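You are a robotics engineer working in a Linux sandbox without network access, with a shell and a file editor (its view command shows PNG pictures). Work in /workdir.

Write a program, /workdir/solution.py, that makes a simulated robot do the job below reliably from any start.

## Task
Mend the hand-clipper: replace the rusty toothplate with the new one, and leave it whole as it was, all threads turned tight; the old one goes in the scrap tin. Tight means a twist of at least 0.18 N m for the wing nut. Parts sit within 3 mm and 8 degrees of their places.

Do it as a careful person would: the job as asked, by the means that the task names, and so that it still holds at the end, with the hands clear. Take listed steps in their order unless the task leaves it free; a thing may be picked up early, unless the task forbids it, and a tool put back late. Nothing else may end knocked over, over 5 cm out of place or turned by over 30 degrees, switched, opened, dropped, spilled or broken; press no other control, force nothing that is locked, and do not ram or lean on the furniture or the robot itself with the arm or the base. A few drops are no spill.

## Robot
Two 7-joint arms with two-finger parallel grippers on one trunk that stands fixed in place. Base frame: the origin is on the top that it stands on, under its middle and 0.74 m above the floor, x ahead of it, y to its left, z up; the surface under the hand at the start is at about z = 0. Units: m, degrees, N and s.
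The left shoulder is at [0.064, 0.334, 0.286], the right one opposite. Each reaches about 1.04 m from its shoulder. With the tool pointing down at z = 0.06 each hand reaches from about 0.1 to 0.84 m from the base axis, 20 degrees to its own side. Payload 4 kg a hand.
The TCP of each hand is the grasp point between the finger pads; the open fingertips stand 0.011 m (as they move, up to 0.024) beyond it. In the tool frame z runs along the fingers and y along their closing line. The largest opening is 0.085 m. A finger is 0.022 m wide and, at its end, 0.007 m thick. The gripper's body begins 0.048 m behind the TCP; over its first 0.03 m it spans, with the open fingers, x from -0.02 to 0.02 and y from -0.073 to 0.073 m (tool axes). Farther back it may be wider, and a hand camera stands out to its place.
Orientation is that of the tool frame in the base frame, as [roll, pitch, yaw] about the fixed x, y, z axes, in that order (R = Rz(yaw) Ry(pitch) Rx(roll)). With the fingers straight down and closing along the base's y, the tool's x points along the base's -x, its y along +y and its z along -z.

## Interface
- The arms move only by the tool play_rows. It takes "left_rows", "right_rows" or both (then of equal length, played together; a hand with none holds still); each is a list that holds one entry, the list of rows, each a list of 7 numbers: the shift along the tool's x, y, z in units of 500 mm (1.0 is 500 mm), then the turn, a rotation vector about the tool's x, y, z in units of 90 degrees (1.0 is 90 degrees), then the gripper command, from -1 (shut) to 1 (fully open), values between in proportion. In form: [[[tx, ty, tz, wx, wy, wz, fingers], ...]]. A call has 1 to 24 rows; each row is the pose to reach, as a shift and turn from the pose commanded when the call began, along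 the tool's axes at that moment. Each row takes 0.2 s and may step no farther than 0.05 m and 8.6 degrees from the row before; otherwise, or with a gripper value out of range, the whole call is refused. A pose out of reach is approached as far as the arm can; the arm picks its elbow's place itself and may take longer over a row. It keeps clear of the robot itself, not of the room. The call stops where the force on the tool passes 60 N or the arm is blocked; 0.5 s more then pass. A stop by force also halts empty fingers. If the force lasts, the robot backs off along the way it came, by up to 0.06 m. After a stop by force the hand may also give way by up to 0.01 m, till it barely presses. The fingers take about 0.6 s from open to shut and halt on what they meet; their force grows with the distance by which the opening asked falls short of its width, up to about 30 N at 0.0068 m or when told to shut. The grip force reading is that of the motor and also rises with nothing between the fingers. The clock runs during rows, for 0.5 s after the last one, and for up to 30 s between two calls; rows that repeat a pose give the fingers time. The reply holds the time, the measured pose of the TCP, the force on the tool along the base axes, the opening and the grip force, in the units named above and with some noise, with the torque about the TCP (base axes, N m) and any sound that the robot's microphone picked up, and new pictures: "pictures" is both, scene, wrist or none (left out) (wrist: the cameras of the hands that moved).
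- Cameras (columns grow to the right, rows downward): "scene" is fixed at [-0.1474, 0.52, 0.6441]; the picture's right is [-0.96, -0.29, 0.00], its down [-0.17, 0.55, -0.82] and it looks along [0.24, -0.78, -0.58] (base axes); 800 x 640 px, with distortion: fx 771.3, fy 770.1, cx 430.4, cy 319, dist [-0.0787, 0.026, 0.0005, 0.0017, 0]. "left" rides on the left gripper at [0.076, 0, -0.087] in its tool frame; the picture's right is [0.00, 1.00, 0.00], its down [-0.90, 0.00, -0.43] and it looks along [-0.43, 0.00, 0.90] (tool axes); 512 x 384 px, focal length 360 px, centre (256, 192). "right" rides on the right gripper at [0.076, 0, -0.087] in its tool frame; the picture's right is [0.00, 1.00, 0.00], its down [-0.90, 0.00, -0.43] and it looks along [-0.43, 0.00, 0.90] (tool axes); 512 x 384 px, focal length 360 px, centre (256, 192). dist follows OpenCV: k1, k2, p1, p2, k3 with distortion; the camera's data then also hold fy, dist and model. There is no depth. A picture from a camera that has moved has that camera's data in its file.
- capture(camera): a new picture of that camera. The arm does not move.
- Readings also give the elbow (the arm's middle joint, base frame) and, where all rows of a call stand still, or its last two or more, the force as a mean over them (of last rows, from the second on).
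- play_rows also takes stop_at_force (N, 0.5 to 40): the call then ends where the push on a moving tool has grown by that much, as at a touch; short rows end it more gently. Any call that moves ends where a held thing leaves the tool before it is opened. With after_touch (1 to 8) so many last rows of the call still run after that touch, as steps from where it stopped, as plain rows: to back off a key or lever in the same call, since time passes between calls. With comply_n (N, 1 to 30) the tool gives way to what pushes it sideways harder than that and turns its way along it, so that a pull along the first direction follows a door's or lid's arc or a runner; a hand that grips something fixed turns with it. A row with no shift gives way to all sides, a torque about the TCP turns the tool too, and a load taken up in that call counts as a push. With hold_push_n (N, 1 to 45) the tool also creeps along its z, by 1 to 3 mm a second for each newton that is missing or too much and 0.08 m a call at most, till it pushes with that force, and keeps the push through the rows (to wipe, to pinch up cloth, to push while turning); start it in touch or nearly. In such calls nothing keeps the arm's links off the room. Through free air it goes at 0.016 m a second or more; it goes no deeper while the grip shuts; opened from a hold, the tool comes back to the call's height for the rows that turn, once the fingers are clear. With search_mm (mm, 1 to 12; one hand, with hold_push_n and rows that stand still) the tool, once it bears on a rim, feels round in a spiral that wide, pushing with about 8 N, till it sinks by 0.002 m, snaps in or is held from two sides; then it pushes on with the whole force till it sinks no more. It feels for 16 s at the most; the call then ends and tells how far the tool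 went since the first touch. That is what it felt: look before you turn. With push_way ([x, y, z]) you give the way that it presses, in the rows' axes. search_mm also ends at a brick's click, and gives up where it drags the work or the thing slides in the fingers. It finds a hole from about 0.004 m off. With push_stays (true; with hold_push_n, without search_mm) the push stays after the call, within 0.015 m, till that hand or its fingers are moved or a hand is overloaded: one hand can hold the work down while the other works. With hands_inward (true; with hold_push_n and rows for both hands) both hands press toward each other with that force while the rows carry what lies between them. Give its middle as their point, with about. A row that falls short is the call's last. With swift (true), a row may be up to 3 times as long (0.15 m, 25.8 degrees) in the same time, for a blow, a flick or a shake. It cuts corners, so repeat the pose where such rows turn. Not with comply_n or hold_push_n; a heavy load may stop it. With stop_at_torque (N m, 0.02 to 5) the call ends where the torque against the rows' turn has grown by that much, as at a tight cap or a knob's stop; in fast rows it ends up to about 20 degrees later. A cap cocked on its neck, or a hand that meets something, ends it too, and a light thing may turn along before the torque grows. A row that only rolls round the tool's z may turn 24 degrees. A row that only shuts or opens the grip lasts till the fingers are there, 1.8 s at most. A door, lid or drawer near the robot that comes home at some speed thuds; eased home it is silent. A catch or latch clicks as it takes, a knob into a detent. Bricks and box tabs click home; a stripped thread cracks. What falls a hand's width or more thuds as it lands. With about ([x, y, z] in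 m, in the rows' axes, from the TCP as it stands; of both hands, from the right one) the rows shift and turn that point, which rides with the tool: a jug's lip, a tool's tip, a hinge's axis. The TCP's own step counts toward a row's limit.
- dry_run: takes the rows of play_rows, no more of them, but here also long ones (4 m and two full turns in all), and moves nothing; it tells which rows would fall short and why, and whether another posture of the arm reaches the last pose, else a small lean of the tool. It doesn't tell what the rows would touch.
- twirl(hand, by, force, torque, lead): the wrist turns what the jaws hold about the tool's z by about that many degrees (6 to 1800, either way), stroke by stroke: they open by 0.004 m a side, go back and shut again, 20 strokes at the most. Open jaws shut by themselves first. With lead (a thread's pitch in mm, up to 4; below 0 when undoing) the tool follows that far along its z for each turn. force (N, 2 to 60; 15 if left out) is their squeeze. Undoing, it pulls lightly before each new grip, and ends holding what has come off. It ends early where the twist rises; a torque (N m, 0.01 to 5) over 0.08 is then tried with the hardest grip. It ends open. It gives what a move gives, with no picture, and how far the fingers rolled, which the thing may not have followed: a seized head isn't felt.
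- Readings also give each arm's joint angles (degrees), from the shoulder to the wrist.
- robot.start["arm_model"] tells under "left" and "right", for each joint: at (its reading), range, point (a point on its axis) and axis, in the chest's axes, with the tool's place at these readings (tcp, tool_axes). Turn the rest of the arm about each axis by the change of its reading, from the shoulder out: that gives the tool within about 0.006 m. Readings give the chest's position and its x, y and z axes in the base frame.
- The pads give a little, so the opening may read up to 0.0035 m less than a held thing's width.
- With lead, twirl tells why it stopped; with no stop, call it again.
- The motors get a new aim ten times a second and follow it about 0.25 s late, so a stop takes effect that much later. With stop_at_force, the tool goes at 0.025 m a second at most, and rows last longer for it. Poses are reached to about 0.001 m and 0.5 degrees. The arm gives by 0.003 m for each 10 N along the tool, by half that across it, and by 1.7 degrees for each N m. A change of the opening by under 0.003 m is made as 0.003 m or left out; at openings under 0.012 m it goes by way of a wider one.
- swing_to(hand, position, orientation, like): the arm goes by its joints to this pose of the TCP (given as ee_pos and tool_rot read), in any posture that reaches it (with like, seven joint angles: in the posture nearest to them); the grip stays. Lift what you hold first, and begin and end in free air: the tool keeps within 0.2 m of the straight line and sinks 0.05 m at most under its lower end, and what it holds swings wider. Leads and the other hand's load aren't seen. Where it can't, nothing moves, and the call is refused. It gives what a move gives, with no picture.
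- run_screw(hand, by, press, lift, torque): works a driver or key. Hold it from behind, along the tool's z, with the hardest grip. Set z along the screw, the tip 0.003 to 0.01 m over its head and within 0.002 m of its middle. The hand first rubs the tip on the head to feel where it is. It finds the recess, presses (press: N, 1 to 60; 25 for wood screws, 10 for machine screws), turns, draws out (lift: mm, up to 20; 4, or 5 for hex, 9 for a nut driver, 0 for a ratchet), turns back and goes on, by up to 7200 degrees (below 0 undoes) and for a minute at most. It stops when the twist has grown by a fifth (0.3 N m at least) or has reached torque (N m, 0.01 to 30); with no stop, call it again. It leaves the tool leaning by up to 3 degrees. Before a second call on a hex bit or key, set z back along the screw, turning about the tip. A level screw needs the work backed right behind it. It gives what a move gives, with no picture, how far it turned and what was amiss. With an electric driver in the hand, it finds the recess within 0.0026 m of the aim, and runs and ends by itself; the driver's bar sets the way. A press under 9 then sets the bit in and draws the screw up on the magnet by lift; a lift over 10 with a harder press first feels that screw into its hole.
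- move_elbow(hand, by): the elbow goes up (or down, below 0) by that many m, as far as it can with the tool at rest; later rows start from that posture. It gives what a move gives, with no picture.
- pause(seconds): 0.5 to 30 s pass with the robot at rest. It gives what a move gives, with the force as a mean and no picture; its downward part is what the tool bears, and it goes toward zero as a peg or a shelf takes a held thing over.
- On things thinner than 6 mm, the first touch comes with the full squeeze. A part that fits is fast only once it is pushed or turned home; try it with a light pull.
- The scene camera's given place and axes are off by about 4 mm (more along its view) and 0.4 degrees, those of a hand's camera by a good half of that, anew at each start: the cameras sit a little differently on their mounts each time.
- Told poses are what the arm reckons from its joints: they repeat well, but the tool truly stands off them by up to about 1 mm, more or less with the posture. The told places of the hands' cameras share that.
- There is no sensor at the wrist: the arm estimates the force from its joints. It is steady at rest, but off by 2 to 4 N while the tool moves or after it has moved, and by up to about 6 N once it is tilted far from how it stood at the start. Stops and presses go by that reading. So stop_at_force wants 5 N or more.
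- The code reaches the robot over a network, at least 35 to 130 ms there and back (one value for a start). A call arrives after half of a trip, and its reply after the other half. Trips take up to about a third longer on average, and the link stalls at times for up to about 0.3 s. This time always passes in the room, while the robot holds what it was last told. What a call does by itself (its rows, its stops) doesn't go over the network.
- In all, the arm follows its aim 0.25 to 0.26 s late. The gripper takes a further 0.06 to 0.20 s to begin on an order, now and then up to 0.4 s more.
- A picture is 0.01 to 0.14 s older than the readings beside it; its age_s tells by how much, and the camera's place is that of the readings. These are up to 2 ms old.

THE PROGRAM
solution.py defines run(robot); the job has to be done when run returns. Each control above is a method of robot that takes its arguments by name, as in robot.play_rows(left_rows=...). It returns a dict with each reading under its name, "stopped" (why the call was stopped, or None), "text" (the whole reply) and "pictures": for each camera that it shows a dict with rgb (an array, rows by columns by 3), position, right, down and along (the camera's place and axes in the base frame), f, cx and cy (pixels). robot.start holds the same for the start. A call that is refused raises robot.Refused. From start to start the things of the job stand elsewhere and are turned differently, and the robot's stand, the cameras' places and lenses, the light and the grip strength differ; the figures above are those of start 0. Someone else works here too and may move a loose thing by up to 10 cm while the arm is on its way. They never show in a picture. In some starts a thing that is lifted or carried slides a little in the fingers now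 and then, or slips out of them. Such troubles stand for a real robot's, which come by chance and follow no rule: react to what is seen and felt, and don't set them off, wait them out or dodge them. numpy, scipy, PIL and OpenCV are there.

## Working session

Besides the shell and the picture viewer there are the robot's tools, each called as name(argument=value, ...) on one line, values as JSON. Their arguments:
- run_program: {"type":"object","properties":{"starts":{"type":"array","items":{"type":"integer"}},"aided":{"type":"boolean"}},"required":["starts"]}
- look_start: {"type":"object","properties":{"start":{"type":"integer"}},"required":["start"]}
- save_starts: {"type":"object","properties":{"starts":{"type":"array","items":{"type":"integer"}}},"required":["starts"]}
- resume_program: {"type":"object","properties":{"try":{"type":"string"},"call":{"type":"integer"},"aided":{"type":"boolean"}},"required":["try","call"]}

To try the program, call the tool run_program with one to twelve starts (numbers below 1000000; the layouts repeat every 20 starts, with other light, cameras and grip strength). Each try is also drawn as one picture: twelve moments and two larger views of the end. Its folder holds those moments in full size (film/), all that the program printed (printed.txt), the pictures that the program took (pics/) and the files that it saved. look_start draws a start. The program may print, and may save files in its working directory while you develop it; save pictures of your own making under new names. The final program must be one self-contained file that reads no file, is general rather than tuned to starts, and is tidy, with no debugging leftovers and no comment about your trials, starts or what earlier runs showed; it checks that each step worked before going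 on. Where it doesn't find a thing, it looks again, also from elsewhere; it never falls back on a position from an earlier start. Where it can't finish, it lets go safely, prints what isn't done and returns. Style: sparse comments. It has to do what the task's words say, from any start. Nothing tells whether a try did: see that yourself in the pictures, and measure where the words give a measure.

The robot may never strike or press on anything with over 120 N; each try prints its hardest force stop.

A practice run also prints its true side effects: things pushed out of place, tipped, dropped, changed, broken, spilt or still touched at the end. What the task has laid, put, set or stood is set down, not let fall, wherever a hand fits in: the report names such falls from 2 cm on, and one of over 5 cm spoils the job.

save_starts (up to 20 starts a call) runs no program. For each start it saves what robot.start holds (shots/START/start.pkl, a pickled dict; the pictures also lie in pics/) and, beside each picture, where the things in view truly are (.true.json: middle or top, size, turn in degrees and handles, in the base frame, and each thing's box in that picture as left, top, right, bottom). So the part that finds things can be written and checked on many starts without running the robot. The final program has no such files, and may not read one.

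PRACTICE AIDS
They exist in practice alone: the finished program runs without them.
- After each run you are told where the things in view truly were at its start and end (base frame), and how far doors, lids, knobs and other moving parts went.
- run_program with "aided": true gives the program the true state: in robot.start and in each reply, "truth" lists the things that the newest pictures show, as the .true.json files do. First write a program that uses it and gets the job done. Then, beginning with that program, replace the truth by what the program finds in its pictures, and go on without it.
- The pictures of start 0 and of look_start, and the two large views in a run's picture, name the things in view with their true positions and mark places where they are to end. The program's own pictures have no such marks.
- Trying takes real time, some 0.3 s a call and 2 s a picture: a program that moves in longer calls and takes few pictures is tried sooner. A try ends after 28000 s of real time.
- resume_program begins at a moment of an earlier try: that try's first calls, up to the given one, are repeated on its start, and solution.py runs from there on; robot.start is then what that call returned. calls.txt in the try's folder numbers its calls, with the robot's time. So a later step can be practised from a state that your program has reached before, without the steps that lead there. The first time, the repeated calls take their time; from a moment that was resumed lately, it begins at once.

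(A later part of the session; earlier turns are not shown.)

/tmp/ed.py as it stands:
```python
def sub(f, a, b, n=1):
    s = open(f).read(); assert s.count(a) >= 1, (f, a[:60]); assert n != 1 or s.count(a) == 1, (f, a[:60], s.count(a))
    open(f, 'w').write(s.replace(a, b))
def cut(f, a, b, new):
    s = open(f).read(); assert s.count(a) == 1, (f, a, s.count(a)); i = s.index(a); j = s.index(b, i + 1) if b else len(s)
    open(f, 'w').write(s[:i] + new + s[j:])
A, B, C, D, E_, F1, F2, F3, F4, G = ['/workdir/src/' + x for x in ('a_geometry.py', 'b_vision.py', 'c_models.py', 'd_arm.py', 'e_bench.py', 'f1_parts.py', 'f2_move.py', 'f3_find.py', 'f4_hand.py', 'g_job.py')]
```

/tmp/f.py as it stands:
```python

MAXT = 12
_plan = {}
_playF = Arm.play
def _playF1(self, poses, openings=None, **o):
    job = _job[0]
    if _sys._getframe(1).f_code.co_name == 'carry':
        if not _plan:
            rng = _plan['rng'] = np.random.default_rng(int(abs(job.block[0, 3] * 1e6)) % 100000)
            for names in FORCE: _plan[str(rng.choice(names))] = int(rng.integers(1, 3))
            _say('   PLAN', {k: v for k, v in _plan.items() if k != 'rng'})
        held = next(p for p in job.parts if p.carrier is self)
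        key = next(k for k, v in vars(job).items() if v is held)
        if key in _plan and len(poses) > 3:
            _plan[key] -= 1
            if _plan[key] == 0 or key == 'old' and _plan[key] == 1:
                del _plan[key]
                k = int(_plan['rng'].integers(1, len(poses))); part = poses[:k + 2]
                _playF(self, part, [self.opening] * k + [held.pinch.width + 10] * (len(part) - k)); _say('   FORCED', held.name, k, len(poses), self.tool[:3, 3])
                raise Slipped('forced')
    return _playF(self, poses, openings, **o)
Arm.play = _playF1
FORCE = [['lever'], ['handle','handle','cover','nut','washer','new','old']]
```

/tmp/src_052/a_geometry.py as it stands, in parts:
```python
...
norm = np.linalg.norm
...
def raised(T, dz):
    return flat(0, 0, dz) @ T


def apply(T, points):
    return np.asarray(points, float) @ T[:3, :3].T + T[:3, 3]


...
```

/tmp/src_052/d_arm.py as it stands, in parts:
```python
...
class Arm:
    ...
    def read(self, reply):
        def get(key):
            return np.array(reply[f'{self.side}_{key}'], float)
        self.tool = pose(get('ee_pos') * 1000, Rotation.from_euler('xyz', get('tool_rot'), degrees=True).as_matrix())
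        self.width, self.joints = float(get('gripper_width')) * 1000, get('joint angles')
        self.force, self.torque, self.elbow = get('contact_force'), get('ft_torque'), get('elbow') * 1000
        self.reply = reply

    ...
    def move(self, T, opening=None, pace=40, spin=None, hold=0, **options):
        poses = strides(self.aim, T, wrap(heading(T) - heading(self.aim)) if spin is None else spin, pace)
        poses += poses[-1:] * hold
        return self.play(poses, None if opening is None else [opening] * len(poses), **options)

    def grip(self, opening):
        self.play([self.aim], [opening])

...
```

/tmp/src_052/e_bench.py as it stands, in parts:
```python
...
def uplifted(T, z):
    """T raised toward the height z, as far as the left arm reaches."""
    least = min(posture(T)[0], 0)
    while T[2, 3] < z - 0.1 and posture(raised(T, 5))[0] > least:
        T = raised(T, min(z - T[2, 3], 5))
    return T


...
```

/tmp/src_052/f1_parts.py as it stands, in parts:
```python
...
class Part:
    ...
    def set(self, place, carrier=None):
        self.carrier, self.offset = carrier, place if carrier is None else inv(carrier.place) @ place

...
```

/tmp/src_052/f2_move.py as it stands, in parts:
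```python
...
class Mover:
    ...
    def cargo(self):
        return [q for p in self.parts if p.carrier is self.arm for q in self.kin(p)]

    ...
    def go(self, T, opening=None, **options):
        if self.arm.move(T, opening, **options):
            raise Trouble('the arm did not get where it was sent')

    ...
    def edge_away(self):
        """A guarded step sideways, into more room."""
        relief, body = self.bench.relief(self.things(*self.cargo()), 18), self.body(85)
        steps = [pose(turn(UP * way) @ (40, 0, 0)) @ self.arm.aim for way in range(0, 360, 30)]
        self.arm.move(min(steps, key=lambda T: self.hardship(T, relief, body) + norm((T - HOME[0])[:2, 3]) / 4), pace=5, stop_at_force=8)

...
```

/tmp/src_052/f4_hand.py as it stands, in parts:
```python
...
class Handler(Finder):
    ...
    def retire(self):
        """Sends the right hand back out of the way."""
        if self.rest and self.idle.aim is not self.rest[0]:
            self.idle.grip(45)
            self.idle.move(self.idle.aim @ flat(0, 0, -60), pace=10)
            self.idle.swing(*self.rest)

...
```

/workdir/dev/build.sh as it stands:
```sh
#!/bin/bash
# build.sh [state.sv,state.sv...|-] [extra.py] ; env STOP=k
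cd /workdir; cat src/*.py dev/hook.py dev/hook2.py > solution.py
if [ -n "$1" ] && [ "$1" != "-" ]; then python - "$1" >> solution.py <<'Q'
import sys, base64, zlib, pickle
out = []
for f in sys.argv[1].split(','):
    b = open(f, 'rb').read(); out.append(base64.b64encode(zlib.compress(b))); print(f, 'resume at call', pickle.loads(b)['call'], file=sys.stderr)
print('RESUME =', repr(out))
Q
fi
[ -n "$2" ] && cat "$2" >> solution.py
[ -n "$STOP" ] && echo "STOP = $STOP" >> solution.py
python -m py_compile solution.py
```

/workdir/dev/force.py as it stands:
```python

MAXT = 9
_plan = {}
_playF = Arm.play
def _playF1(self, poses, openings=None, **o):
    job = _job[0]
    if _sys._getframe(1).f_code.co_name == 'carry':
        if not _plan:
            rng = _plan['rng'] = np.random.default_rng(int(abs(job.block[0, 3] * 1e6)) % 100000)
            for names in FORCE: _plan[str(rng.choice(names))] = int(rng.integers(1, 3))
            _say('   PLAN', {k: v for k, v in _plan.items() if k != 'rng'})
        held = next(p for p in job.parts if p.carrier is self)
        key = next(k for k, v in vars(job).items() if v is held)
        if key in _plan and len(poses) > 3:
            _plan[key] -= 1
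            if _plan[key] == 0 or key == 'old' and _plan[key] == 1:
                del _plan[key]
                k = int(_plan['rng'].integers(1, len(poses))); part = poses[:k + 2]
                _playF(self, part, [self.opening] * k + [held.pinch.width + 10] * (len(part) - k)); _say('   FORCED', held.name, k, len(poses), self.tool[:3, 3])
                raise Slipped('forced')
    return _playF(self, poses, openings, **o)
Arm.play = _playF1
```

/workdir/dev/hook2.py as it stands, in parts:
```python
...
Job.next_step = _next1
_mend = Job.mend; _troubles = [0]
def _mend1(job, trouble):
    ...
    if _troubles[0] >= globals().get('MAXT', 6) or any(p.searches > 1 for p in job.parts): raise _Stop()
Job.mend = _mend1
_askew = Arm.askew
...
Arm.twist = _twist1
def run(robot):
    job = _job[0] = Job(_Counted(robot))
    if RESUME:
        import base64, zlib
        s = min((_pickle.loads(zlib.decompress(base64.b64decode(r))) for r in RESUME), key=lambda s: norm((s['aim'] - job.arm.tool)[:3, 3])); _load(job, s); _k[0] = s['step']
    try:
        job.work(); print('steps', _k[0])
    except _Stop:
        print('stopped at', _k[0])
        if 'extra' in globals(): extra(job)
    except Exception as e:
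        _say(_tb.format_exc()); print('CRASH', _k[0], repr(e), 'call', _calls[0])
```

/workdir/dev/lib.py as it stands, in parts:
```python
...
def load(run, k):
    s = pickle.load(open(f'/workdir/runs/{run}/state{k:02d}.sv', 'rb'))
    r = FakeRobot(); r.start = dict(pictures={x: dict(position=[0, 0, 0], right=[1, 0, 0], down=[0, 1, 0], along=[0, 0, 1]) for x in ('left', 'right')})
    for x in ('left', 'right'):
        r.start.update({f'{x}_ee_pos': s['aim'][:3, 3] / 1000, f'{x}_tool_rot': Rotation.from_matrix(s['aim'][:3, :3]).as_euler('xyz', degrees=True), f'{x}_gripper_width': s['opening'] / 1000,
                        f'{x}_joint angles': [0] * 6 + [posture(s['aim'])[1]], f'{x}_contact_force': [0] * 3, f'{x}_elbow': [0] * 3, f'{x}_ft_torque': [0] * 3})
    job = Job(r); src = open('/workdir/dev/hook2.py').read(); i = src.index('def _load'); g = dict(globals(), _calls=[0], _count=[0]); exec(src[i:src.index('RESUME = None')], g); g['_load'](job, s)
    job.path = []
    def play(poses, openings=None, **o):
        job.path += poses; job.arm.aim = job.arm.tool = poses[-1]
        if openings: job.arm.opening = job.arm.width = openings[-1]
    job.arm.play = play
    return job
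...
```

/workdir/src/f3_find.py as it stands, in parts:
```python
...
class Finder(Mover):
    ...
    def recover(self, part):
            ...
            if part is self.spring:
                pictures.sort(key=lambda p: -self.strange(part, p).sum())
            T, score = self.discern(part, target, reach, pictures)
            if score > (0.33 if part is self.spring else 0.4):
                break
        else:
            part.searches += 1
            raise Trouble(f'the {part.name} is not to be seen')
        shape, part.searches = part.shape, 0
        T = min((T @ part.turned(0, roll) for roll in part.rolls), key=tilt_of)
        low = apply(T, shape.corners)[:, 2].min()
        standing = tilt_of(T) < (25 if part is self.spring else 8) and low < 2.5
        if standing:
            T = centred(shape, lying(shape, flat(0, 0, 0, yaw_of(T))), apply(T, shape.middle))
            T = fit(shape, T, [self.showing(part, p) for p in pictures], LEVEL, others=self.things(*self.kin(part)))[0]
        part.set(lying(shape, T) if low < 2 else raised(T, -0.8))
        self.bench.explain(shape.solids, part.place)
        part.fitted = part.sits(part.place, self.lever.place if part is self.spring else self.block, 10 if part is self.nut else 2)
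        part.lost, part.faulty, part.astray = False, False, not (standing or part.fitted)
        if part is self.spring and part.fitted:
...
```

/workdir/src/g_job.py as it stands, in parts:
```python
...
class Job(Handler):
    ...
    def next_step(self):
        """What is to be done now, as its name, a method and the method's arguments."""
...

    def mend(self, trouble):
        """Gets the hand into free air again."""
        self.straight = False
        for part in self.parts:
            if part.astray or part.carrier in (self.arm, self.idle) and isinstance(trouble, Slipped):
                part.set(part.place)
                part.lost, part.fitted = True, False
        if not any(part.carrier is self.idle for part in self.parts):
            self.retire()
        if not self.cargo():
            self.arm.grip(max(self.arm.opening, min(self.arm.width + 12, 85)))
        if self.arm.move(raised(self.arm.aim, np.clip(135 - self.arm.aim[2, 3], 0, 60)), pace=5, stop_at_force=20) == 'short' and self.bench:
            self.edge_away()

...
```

```bash
cd /workdir; cat > /tmp/e1.py <<'Q'
exec(open('/tmp/ed.py').read())
sub(F3, '''        shape, part.searches = part.shape, 0
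''', '''        shape, part.searches = part.shape, 0
        if part.fumbles and norm(apply(T, shape.middle) - part.middle) > 25:
            part.fumbles = 0
''')
cut(G, "    def mend(self, trouble):", "def run(robot):", '''    def doubt(self, trouble):
        """Forgets what is no longer sure after this trouble."""
        self.straight = False
        for part in self.parts:
            if part.astray or part.carrier in (self.arm, self.idle) and isinstance(trouble, Slipped):
                part.set(part.place)
                part.lost, part.fitted = True, False

    def withdraw(self):
        """Gets the hands into free air again."""
        if not any(part.carrier is self.idle for part in self.parts):
            self.retire()
        if not self.cargo():
            self.arm.grip(max(self.arm.opening, min(self.arm.width + 12, 85)))
        if self.arm.move(raised(self.arm.aim, np.clip(135 - self.arm.aim[2, 3], 0, 60)), pace=5, stop_at_force=20) == 'short' and self.bench:
            self.edge_away()

    def give_up(self, part):
        """Lowers a part straight down till it is borne, and lets go."""
        hand = part.carrier
        hand.move(raised(hand.aim, -hand.aim[2, 3]), pace=4, stop_at_force=6)
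        hand.grip(part.pinch.opening)
        part.set(part.place)
        hand.move(raised(hand.aim, 100))

    def attempt(self, name, step, *arguments):
        try:
            step(*arguments)
            return True
        except (Trouble, self.arm.robot.Refused, ValueError, IndexError) as trouble:
            print(f'{name}: {trouble}')
            self.doubt(trouble)
            return False

    def work(self):
        failed = []
        for _ in range(150):
            step = self.next_step()
            if not step or failed.count(step[0]) >= 9 or len(failed) >= 30:
                break
            if not (self.attempt('raise the elbow', self.limber) and self.attempt(*step)):
                failed.append(step[0])
                self.attempt('draw back', self.withdraw)
        for part in self.parts:
            if part.carrier is self.arm:
                self.attempt(f'lay the {part.name} aside', self.park, part)
            if part.carrier in (self.arm, self.idle):
                self.attempt(f'let go of the {part.name}', self.give_up, part)
        self.attempt('lift the hand clear', self.arm.move, uplifted(self.arm.aim, 200))
        print(f'Not done: {step[0]}, and what follows it.' if step else 'The clipper is mended.')


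''')
s = open('/workdir/dev/hook2.py').read()
s = s.replace("_mend = Job.mend;", "_mend = Job.doubt;").replace("Job.mend = _mend1", "Job.doubt = _mend1")
open('/workdir/dev/hook2.py', 'w').write(s)
Q
python /tmp/e1.py; grep -n "mend\|limber" dev/*.py | cut -c1-140; cat src/a_geometry.py | sed -n 30,170p
```

```text
dev/drops.py:17:    job.mend(Slipped('test'))
dev/dry.py:14:    arm.play = play; job.limber = arm.raise_elbow = lambda: None; arm.picture = lambda: None; arm.twist = lambda: 0
dev/hook2.py:89:_mend = Job.doubt; _troubles = [0]
dev/hook2.py:90:def _mend1(job, trouble):
dev/hook2.py:92:    held = job.cargo(); _mend(job, trouble); _troubles[0] += 1
dev/hook2.py:97:Job.doubt = _mend1


def pose(p=(0, 0, 0), R=np.eye(3)):
    T = np.eye(4)
    T[:3, :3], T[:3, 3] = R[:3, :3], p
    return T


def flat(x, y, z=0.0, yaw=0.0):
    return pose((x, y, z), turn(UP * yaw))


def about(point, R):
    return pose(point, R) @ pose(-point)


def raised(T, dz):
    return flat(0, 0, dz) @ T


def apply(T, points):
    return np.asarray(points, float) @ T[:3, :3].T + T[:3, 3]


def yaw_of(T):
    return np.degrees(np.arctan2(T[1, 0] - T[0, 1], T[0, 0] + T[1, 1]))


def angle(a, b):
    return np.degrees(np.arctan2(norm(np.cross(a, b)), np.dot(a, b)))


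def tilt_of(T):
    return angle(T[:3, 2], UP)


def align(a, b):
    """The least turn that takes direction a to b."""
    axis = np.cross(a, b)
    if norm(axis) < 1e-6:
        axis = np.cross(a, np.eye(3)[np.argmin(np.abs(a))])
    return turn(unit(axis) * angle(a, b))


def box(x0, x1, y0, y1, z0, z1):
    return np.array([(x, y, z) for x in (x0, x1) for y in (y0, y1) for z in (z0, z1)], float)


def circle(x, y, z, r, n=24):
    a = np.arange(n) * 2 * np.pi / n
    return np.c_[x + r * np.cos(a), y + r * np.sin(a), np.full(n, z)]


def cylinder(x, y, r, z0, z1, n=24):
    return np.vstack([circle(x, y, z0, r, n), circle(x, y, z1, r, n)])


def rod(nodes, z, r, tall=None):
    nodes, solids = np.array([(x, y, z) for x, y in nodes], float), []
    ring = circle(0, 0, 0, 1, 12)
    for a, b in zip(nodes, nodes[1:]):
        section = np.outer(ring[:, 0], unit(np.cross(b - a, UP))) * r + np.outer(ring[:, 1], UP) * (tall or r)
        solids.append(np.vstack([a + section, b + section]))
    return solids


def pair(solid, axis=0):
    return [solid, solid * np.where(np.arange(3) == axis, -1, 1)]


class Shape:
    """Convex solids, and marks: outlines of holes or print, anticlockwise as seen from outside."""

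    def __init__(self, solids, marks=(), step=1.5):
        self.solids = [np.asarray(s, float) for s in solids]
        hulls = [ConvexHull(s) for s in self.solids]
        faces = [np.unique(h.equations.round(5), axis=0) for h in hulls]
        self.planes = np.vstack(faces)
        self.first = np.cumsum([0] + [len(f) for f in faces[:-1]])
        self.corners = np.vstack(self.solids)
        self.low, self.high = self.corners.min(0), self.corners.max(0)
        self.middle = (self.low + self.high) / 2
        self.radius = norm(self.corners - self.middle, axis=1).max()
        self.inner = np.vstack([(s + s.mean(0)) / 2 for s in self.solids])
        vertices = np.vstack([self.corners, *marks])
        edges, start = [], 0
        for k, hull in enumerate(hulls):
            normals = hull.equations[:, :3]
            for i, others in enumerate(hull.neighbors):
                for corner, j in enumerate(others):
                    if i < j and normals[i] @ normals[j] < 0.9999:
                        edges.append([*(start + np.delete(hull.simplices[i], corner)), k, *normals[i], *normals[j]])
            start += len(hull.points)
        for mark in marks:
            normal = unit(np.cross(mark[1] - mark[0], mark[2] - mark[1]))
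            edges += [[start + i, start + (i + 1) % len(mark), -1, *normal, *normal] for i in range(len(mark))]
            start += len(mark)
        edges = np.array(edges)
        ends = edges[:, :2].astype(int)
        spans = vertices[ends[:, 1]] - vertices[ends[:, 0]]
        counts = np.maximum(np.round(norm(spans, axis=1) / step), 1).astype(int)
        which = np.repeat(np.arange(len(edges)), counts)
        share = np.concatenate([(np.arange(c) + 0.5) / c for c in counts])
        points = vertices[ends[which, 0]] + spans[which] * share[:, None]
        n1, n2, owner = edges[which, 3:6], edges[which, 6:9], edges[which, 2]
        sharp = (n1 * n2).sum(1) < 0.6
        inward = np.where(sharp, -0.1, 0)[:, None]
        keep = (owner < 0) | ((self.depth(points + 0.3 * n1 + inward * n2) < 0) & (self.depth(points + 0.3 * n2 + inward * n1) < 0))
        self.points, self.tangents, self.n1, self.n2 = points[keep], unit(spans[which])[keep], n1[keep], n2[keep]
        self.marked = owner[keep] < 0
        self.sharp = sharp[keep]
        self.length = (norm(spans, axis=1) / counts)[which][keep]
        self.bias = np.zeros(len(self.points))

    def depth(self, points):
        """How far inside each point lies; below 0 it is at least that far outside."""
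        gaps = points @ self.planes[:, :3].T + self.planes[:, 3]
        return -np.maximum.reduceat(gaps, self.first, axis=1).min(1)

    def rests(self):
        """Its downward directions when it lies still on a level top, the steadiest first."""
        centre = np.average([s.mean(0) for s in self.solids], 0, [ConvexHull(s).volume for s in self.solids])
        planes = ConvexHull(self.corners).equations
        normals, heights = planes[:, :3], -planes @ (*centre, 1)
        stable = ((normals * heights[:, None]) @ normals.T - heights).max(1) < 0.05
        return [normals[i] for i in np.argsort(heights) if stable[i]]

    def hides(self, points, eye, margin):
        a = points @ self.planes[:, :3].T + self.planes[:, 3] - margin
        slope = self.planes[:, :3] @ eye + self.planes[:, 3] - margin - a
        t = -a / np.where(np.abs(slope) < 1e-9, 1e-9, slope)
        enter = np.maximum.reduceat(np.where(slope < 0, t, 0), self.first, axis=1)
        leave = np.minimum.reduceat(np.where(slope < 0, 1, t), self.first, axis=1)
        return (np.maximum(enter, 0) < np.minimum(leave, 1)).any(1)

    def outline(self, eye):
        """Indices of the edge points that are seen from eye."""
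        sight = unit(eye - self.points)
        a, b = (sight * self.n1).sum(1), (sight * self.n2).sum(1)
        index = np.flatnonzero(np.where(self.marked, a > 0.25, (a * b < 0) | (self.sharp & (a > 0.12) & (b > 0.12))))
        return index[~self.hides(self.points[index], eye, -0.25)]
```

```bash
cd /workdir; cat src/b_vision.py
```

```text
def finger_reach(width):
    """How far the fingertips stand beyond the TCP."""
    return np.sqrt(57.15 ** 2 - (width / 2 - 5.5) ** 2) - 32.5


def hand_solids(width):
    h, tip = width / 2, finger_reach(width)
    pad = box(-11, 11, h, h + 7.5, tip - 38, tip)
    finger = np.array([(x, h + y, tip + z) for x in (-13.5, 13.5) for y, z in ((6, -18), (12, -19), (32, -50), (24, -58), (2, -46))])
    link = np.array([(x, y, z) for x in (-19.5, 19.5) for y, z in ((h + 1, tip - 40), (h + 12, tip - 40), (6, -68), (20, -74))])
    strut = np.array([(x, y, z) for x in (-14, 14) for y, z in ((h + 20, tip - 48), (h + 32, tip - 48), (h + 32, -75), (28, -75))])
    return [s for solid in (pad, finger, link, strut) for s in pair(solid, 1)]


HANDS = {}


def hand_shape(width):
    width = round(width)
    if width not in HANDS:
        HANDS[width] = Shape(hand_solids(width), step=5)
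    return HANDS[width]


def camera_pose(data):
    axes = np.stack([data['right'], data['down'], data['along']], 1)
    return pose(np.array(data['position']) * 1000, Rotation.from_matrix(axes).as_matrix())


class Picture:
    def __init__(self, data, tool, width):
        self.told = camera_pose(data)
        self.place(np.eye(4))
        self.focal = np.array([data['f'], data.get('fy', data['f'])], float)
        self.centre = np.array([data['cx'], data['cy']], float)
        self.dist = np.array(data['dist'], float) if data.get('dist') is not None else np.zeros(5)
        self.rgb = np.asarray(data['rgb'])
        self.size = np.array(self.rgb.shape[1::-1])
        r, g, b = cv2.split(cv2.GaussianBlur(self.rgb.astype(np.float32), (0, 0), 0.7))
        light = (r + g + b) / 3 + 20
        self.features = cv2.merge([13 * np.sqrt(light), 130 * (r - b) / light, 130 * (r + b - 2 * g) / light * 0.7])
        r, g, b = np.log([r + 8, g + 8, b + 8])
        self.tint = cv2.GaussianBlur(cv2.merge([r - b, r + b - 2 * g, (r + g + b) / 3]), (0, 0), 0.8)
        self.tool, self.width, self.cached = tool, width, None

    def place(self, mount):
        self.camera = self.told @ mount
        self.eye, self.view = self.camera[:3, 3], inv(self.camera)

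    def painted(self, shade):
        """The same view, showing only this shade."""
        other = copy.copy(self)
        other.features, other.cached = cv2.GaussianBlur(np.dstack([shade] * 3) * 60, (0, 0), 0.8), None
        return other

    def project(self, points):
        local = apply(self.view, points)
        xy = local[..., :2] / np.maximum(local[..., 2:], 1)
        if self.dist.any():
            k1, k2, p1, p2, k3 = self.dist[:5]
            x, y = xy[..., 0], xy[..., 1]
            r2 = np.minimum(x * x + y * y, 1.2)
            gain = 1 + r2 * (k1 + r2 * (k2 + r2 * k3))
            xy = np.stack([x * gain + 2 * p1 * x * y + p2 * (r2 + 2 * x * x), y * gain + p1 * (r2 + 2 * y * y) + 2 * p2 * x * y], -1)
        return xy * self.focal + self.centre

    def ground(self, pixels, z):
        """Where the rays through these pixels meet the height z."""
        K = np.array([[self.focal[0], 0, self.centre[0]], [0, self.focal[1], self.centre[1]], [0, 0, 1]])
        xy = cv2.undistortPoints(np.reshape(pixels, (-1, 1, 2)).astype(float), K, self.dist)[:, 0]
        rays = np.c_[xy, np.ones(len(xy))] @ self.camera[:3, :3].T
        return (self.eye + rays * (z - self.eye[2]) / np.minimum(rays[:, 2:], -1e-3)).reshape(*np.shape(pixels)[:-1], 3)

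    def spots(self, z):
        return self.ground(np.moveaxis(np.indices(self.size[::-1])[::-1], 0, 2), z)

    def scale(self, point):
        """mm for each pixel."""
        return apply(self.view, point)[2] / self.focal[0]

    def inside(self, pixels, border=3):
        return ((pixels >= border) & (pixels < self.size - border)).all(-1)

    def sample(self, image, pixels):
        pixels = pixels.astype(np.float32)
        return cv2.remap(image, pixels[..., 0], pixels[..., 1], cv2.INTER_LINEAR, borderMode=cv2.BORDER_REPLICATE)

    def cover(self, solids, T, grow):
        """The pixels that these solids take up."""
        mask = np.zeros(self.rgb.shape[:2], np.uint8)
        for solid in solids:
            points = apply(T, solid)
            if apply(self.view, points)[:, 2].min() > 5:
                cv2.fillConvexPoly(mask, cv2.convexHull(self.project(points).round().astype(np.int32)), 1)
        return cv2.dilate(mask, np.ones((2 * grow + 1,) * 2, np.uint8)) > 0

    def ridges(self):
        """For twelve directions, how well an edge near each pixel faces that way."""
        if self.cached is None:
            gx, gy = (cv2.Sobel(self.features, cv2.CV_32F, *d, scale=1 / 8) for d in ((1, 0), (0, 1)))
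            a, b, energy = (cv2.GaussianBlur(v.sum(2), (0, 0), 0.7) for v in (gx * gx - gy * gy, 2 * gx * gy, gx * gx + gy * gy))
            facing = [np.maximum((a * np.cos(t) + b * np.sin(t)) / (energy + 30), 0) ** 3 for t in np.arange(12) * np.pi / 6]
            self.cached = np.array([cv2.dilate(f.astype(np.float32), np.ones((3, 3), np.uint8)) for f in facing])
            self.cached -= 0.6 * self.cached.mean(0)
            self.cached[:, [0, -1]] = self.cached[:, :, [0, -1]] = 0
        return self.cached

    def sees(self, points, others):
        seen = self.inside(self.project(points))
        for screen, S, margin in [(s, S, -0.25) for s, S in others] + [(hand_shape(self.width), self.tool, 1.0)]:
            S = inv(S)
            seen[seen] = ~screen.hides(apply(S, points[seen]), apply(S, self.eye), margin)
        return seen

    def edges(self, shape, T, others=(), clip=True):
        """The shape's visible edge points: their indices, places, pixels and normals in the picture."""
        index = shape.outline(apply(inv(T), self.eye))
        points = apply(T, shape.points[index])
        pixels = self.project(points)
        along = self.project(points + shape.tangents[index] @ T[:3, :3].T) - pixels
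        seen = norm(along, axis=1) * norm(points - self.eye, axis=1) > 0.3 * self.focal[0]
        if clip:
            seen[seen] = self.sees(points[seen], others)
        index, normals = index[seen], unit(along[seen])[:, ::-1] * (-1, 1)
        return index, points[seen], pixels[seen] + normals * shape.bias[index, None], normals

    def rate(self, shape, T, shifts):
        """Roughly how well the shape fits the picture at each of these shifts from T."""
        _, points, _, normals = self.edges(shape, T, clip=False)
        if len(points) < 12:
            return np.zeros(len(shifts))
        some = np.linspace(0, len(points) - 1, 80).astype(int)
        way = np.round(np.arctan2(normals[some, 1], normals[some, 0]) * 12 / np.pi).astype(int) % 12
        u = np.clip(self.project(points[some] + shifts[:, None]).round(), 0, self.size - 1).astype(int)
        return self.ridges()[way, u[..., 1], u[..., 0]].mean(1)

    def match(self, pixels, normals, reach):
        """For each edge point the offset to the likeliest edge in the picture, and that edge's quality."""
        n = int(np.ceil(2 * reach + 2)) * 2
        steps = np.arange(-n, n + 1) / 2
        line = pixels[:, None] + steps[None, :, None] * normals[:, None]
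        side = np.c_[normals[:, 1], -normals[:, 0]][:, None] * 1.2
        left, mid, right = (self.sample(self.features, line + k * side) for k in (-1, 0, 1))
        profile = (left + mid + right) / 3
        across = norm(profile[:, 2:] - profile[:, :-2], axis=2)
        lengthwise = norm(left - right, axis=2)[:, 1:-1] / 2.4
        quality = across ** 2 / (across ** 2 + 2 * lengthwise ** 2 + 6.0 ** 2)
        a, b, c = across[:, :-2], across[:, 1:-1], across[:, 2:]
        merit = np.where((b >= a) & (b > c), quality[:, 1:-1] * b ** 0.3, 0) * np.exp(-0.5 * (steps[2:-2] / reach) ** 2)
        rows, k = np.arange(len(pixels)), merit.argmax(1)
        a, b, c = a[rows, k], b[rows, k], c[rows, k]
        offsets = steps[2:-2][k] + np.clip(0.25 * (a - c) / np.minimum(a - 2 * b + c, -1e-6), -0.25, 0.25)
        return offsets, quality[:, 1:-1][rows, k] * (merit[rows, k] > 0)

    def jacobian(self, points, normals, pivot):
        """Pixels along the normals for each mm and degree that the points move about the pivot."""
        local = apply(self.view, points)
        n = normals * self.focal
        rate = (np.c_[n, -(n * local[:, :2]).sum(1) / local[:, 2]] / local[:, 2:]) @ self.view[:3, :3]
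        return np.c_[rate, np.radians(np.cross(points - pivot, rate))]


def nudge(T, step, pivot):
    return pose(step[:3]) @ about(pivot, turn(step[3:])) @ T


def weigh(shape, index, offsets, quality, reach):
    return quality * shape.length[index] / (1 + (offsets / (0.6 * reach)) ** 2)


def fit(shape, T, pictures, slack, frame=None, others=(), reaches=(4, 2.5, 1.5, 1, 0.8)):
    """Move the shape till its edges lie on the pictures'. slack: how far it is expected to go along and about frame's axes."""
    frame = pose(apply(T, shape.middle)) if frame is None else frame
    pivot, axes = frame[:3, 3], np.kron(np.eye(2), frame[:3, :3])
    stiffness, moved, score = np.diag(np.maximum(slack, 1e-3) ** -2.0), np.zeros(6), 0.0
    for reach in reaches:
        H, g, found, total = stiffness.copy(), -stiffness @ moved, 0.0, 10.0
        for picture in pictures:
            index, points, pixels, normals = picture.edges(shape, T, others)
            if len(index):
                offsets, quality = picture.match(pixels, normals, reach)
                J = picture.jacobian(points, normals, pivot) @ axes
                weights = weigh(shape, index, offsets, quality, reach)
                H += J.T @ (J * weights[:, None])
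                g += J.T @ (weights * offsets)
                found += (shape.length[index] * quality * np.exp(-offsets ** 2 / 2)).sum()
                total += shape.length[index].sum()
        step = np.linalg.solve(H, g)
        T, moved, score = nudge(T, axes @ step, pivot), moved + step, found / total
    return T, score


def imprint(shape, T, picture, others):
    """A copy of the shape with the edges just as this picture shows them."""
    index, _, pixels, normals = picture.edges(shape, T, others)
    seen = copy.copy(shape)
    seen.bias, seen.length = shape.bias.copy(), 0.15 * shape.length
    if len(index):
        offsets, quality = picture.match(pixels, normals, 1)
        good = (np.abs(offsets) < 1.5) & (quality > 0.3)
        seen.bias[index[good]], seen.length[index[good]] = offsets[good], (shape.length[index] * quality)[good]
    return seen


def sweep(shape, rest, picture, mask, keep, yaws=360, stride=2):
    """The likeliest poses of a shape that lies as in rest, with its middle on a pixel of the mask."""
    middle, guesses = apply(rest, shape.middle), []
    rest = flat(-middle[0], -middle[1]) @ rest
    pixels = np.argwhere(mask[::stride, ::stride])[:, ::-1] * stride
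    if not len(pixels):
        return []
    spots = picture.ground(pixels, middle[2]) * (1, 1, 0)
    tiles = pixels // (36 * stride) @ (1, 100)
    for tile in np.unique(tiles):
        near, best = spots[tiles == tile], []
        centre = near.mean(0)
        distance = norm(picture.eye - centre)
        if distance < 900:
            for yaw in np.arange(0, yaws, np.clip(0.35 * stride * distance / shape.radius, 3, 15)):
                scores = picture.rate(shape, flat(*centre, yaw) @ rest, near - centre)
                best.append((scores.max(), flat(*near[scores.argmax()], yaw) @ rest))
        guesses += sorted(best, key=lambda g: -g[0])[:3]
    return sorted(guesses, key=lambda g: -g[0])[:keep]


def triangulate(shape, T, pictures):
    """Moves the shape along the first camera's line of sight to where the others see it best."""
    shifts = np.outer(np.arange(-24, 25), unit(apply(T, shape.middle) - pictures[0].eye))
    return pose(shifts[sum(p.rate(shape, T, shifts) for p in pictures[1:]).argmax()]) @ T


def variants(shape, T, pictures, keep):
    """The likeliest poses that differ from T by a turn about one of the shape's main axes, and a shift."""
    centre = shape.points.mean(0)
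    axes = np.linalg.svd(shape.points - centre, full_matrices=False)[2]
    turns = [turn(axes[0] * roll) @ turn(axes[2] * flip) for roll in range(0, 360, 20) for flip in (0, 180)]
    turns += [turn(axis * way * step * min(300 / shape.radius, 15)) for axis in axes[1:] for way in (-1, 1) for step in range(1, 6)]
    shifts = np.array(list(itertools.product((-6, -4, -2, -1, 0, 1, 2, 4, 6), *[range(-3, 4)] * 2))) * np.array([1.5, 1, 1]) * min(shape.radius / 15, 2) @ axes @ T[:3, :3].T
    guesses = []
    for S in (T @ about(centre, R) for R in turns):
        scores = sum(p.rate(shape, S, shifts) for p in pictures)
        guesses.append((scores.max(), pose(shifts[scores.argmax()]) @ S))
    return [S for _, S in sorted(guesses, key=lambda g: -g[0])[:keep]]


def calibrate(shape, T, pictures, others):
    """The camera's true place on its mount, and with it that of a shape that stands on the table."""
    mount = np.eye(4)
    stiffness, moved = np.diag(np.array([3, 3, 3, 0.5, 0.5, 0.5, 20, 20, 5]) ** -2.0), np.zeros(9)
    for reach in (8, 6, 4, 4, 3, 2, 2, 1.5, 1, 1, 0.8, 0.8):
        H, g = stiffness.copy(), -stiffness @ moved
        for picture in pictures:
            picture.place(mount)
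            index, points, pixels, normals = picture.edges(shape, T, [(other, T) for other in others])
            if len(index):
                offsets, quality = picture.match(pixels, normals, reach)
                J = np.c_[-picture.jacobian(points, normals, picture.eye) @ np.kron(np.eye(2), picture.camera[:3, :3]),
                          picture.jacobian(points, normals, T[:3, 3])[:, [0, 1, 5]]]
                weights = weigh(shape, index, offsets, quality, reach) / 20
                H += J.T @ (J * weights[:, None])
                g += J.T @ (weights * offsets)
        step = np.linalg.solve(H, g)
        mount, moved = mount @ pose(step[:3], turn(step[3:6])), moved + step
        T = nudge(T, np.array([*step[6:8], 0, 0, 0, step[8]]), T[:3, 3])
    for picture in pictures:
        picture.place(mount)
    return mount, T
```

```bash
cd /workdir; (cat dev/force.py | sed 's/MAXT = 9/MAXT = 14/'; echo "FORCE = [['lever','handle'], ['nut','nut','washer','cover'], ['new','old']]") > /tmp/f.py; dev/build.sh - /tmp/f.py; rm -rf /tmp/src_053; cp -r src /tmp/src_053
```

```text
(no output)
```

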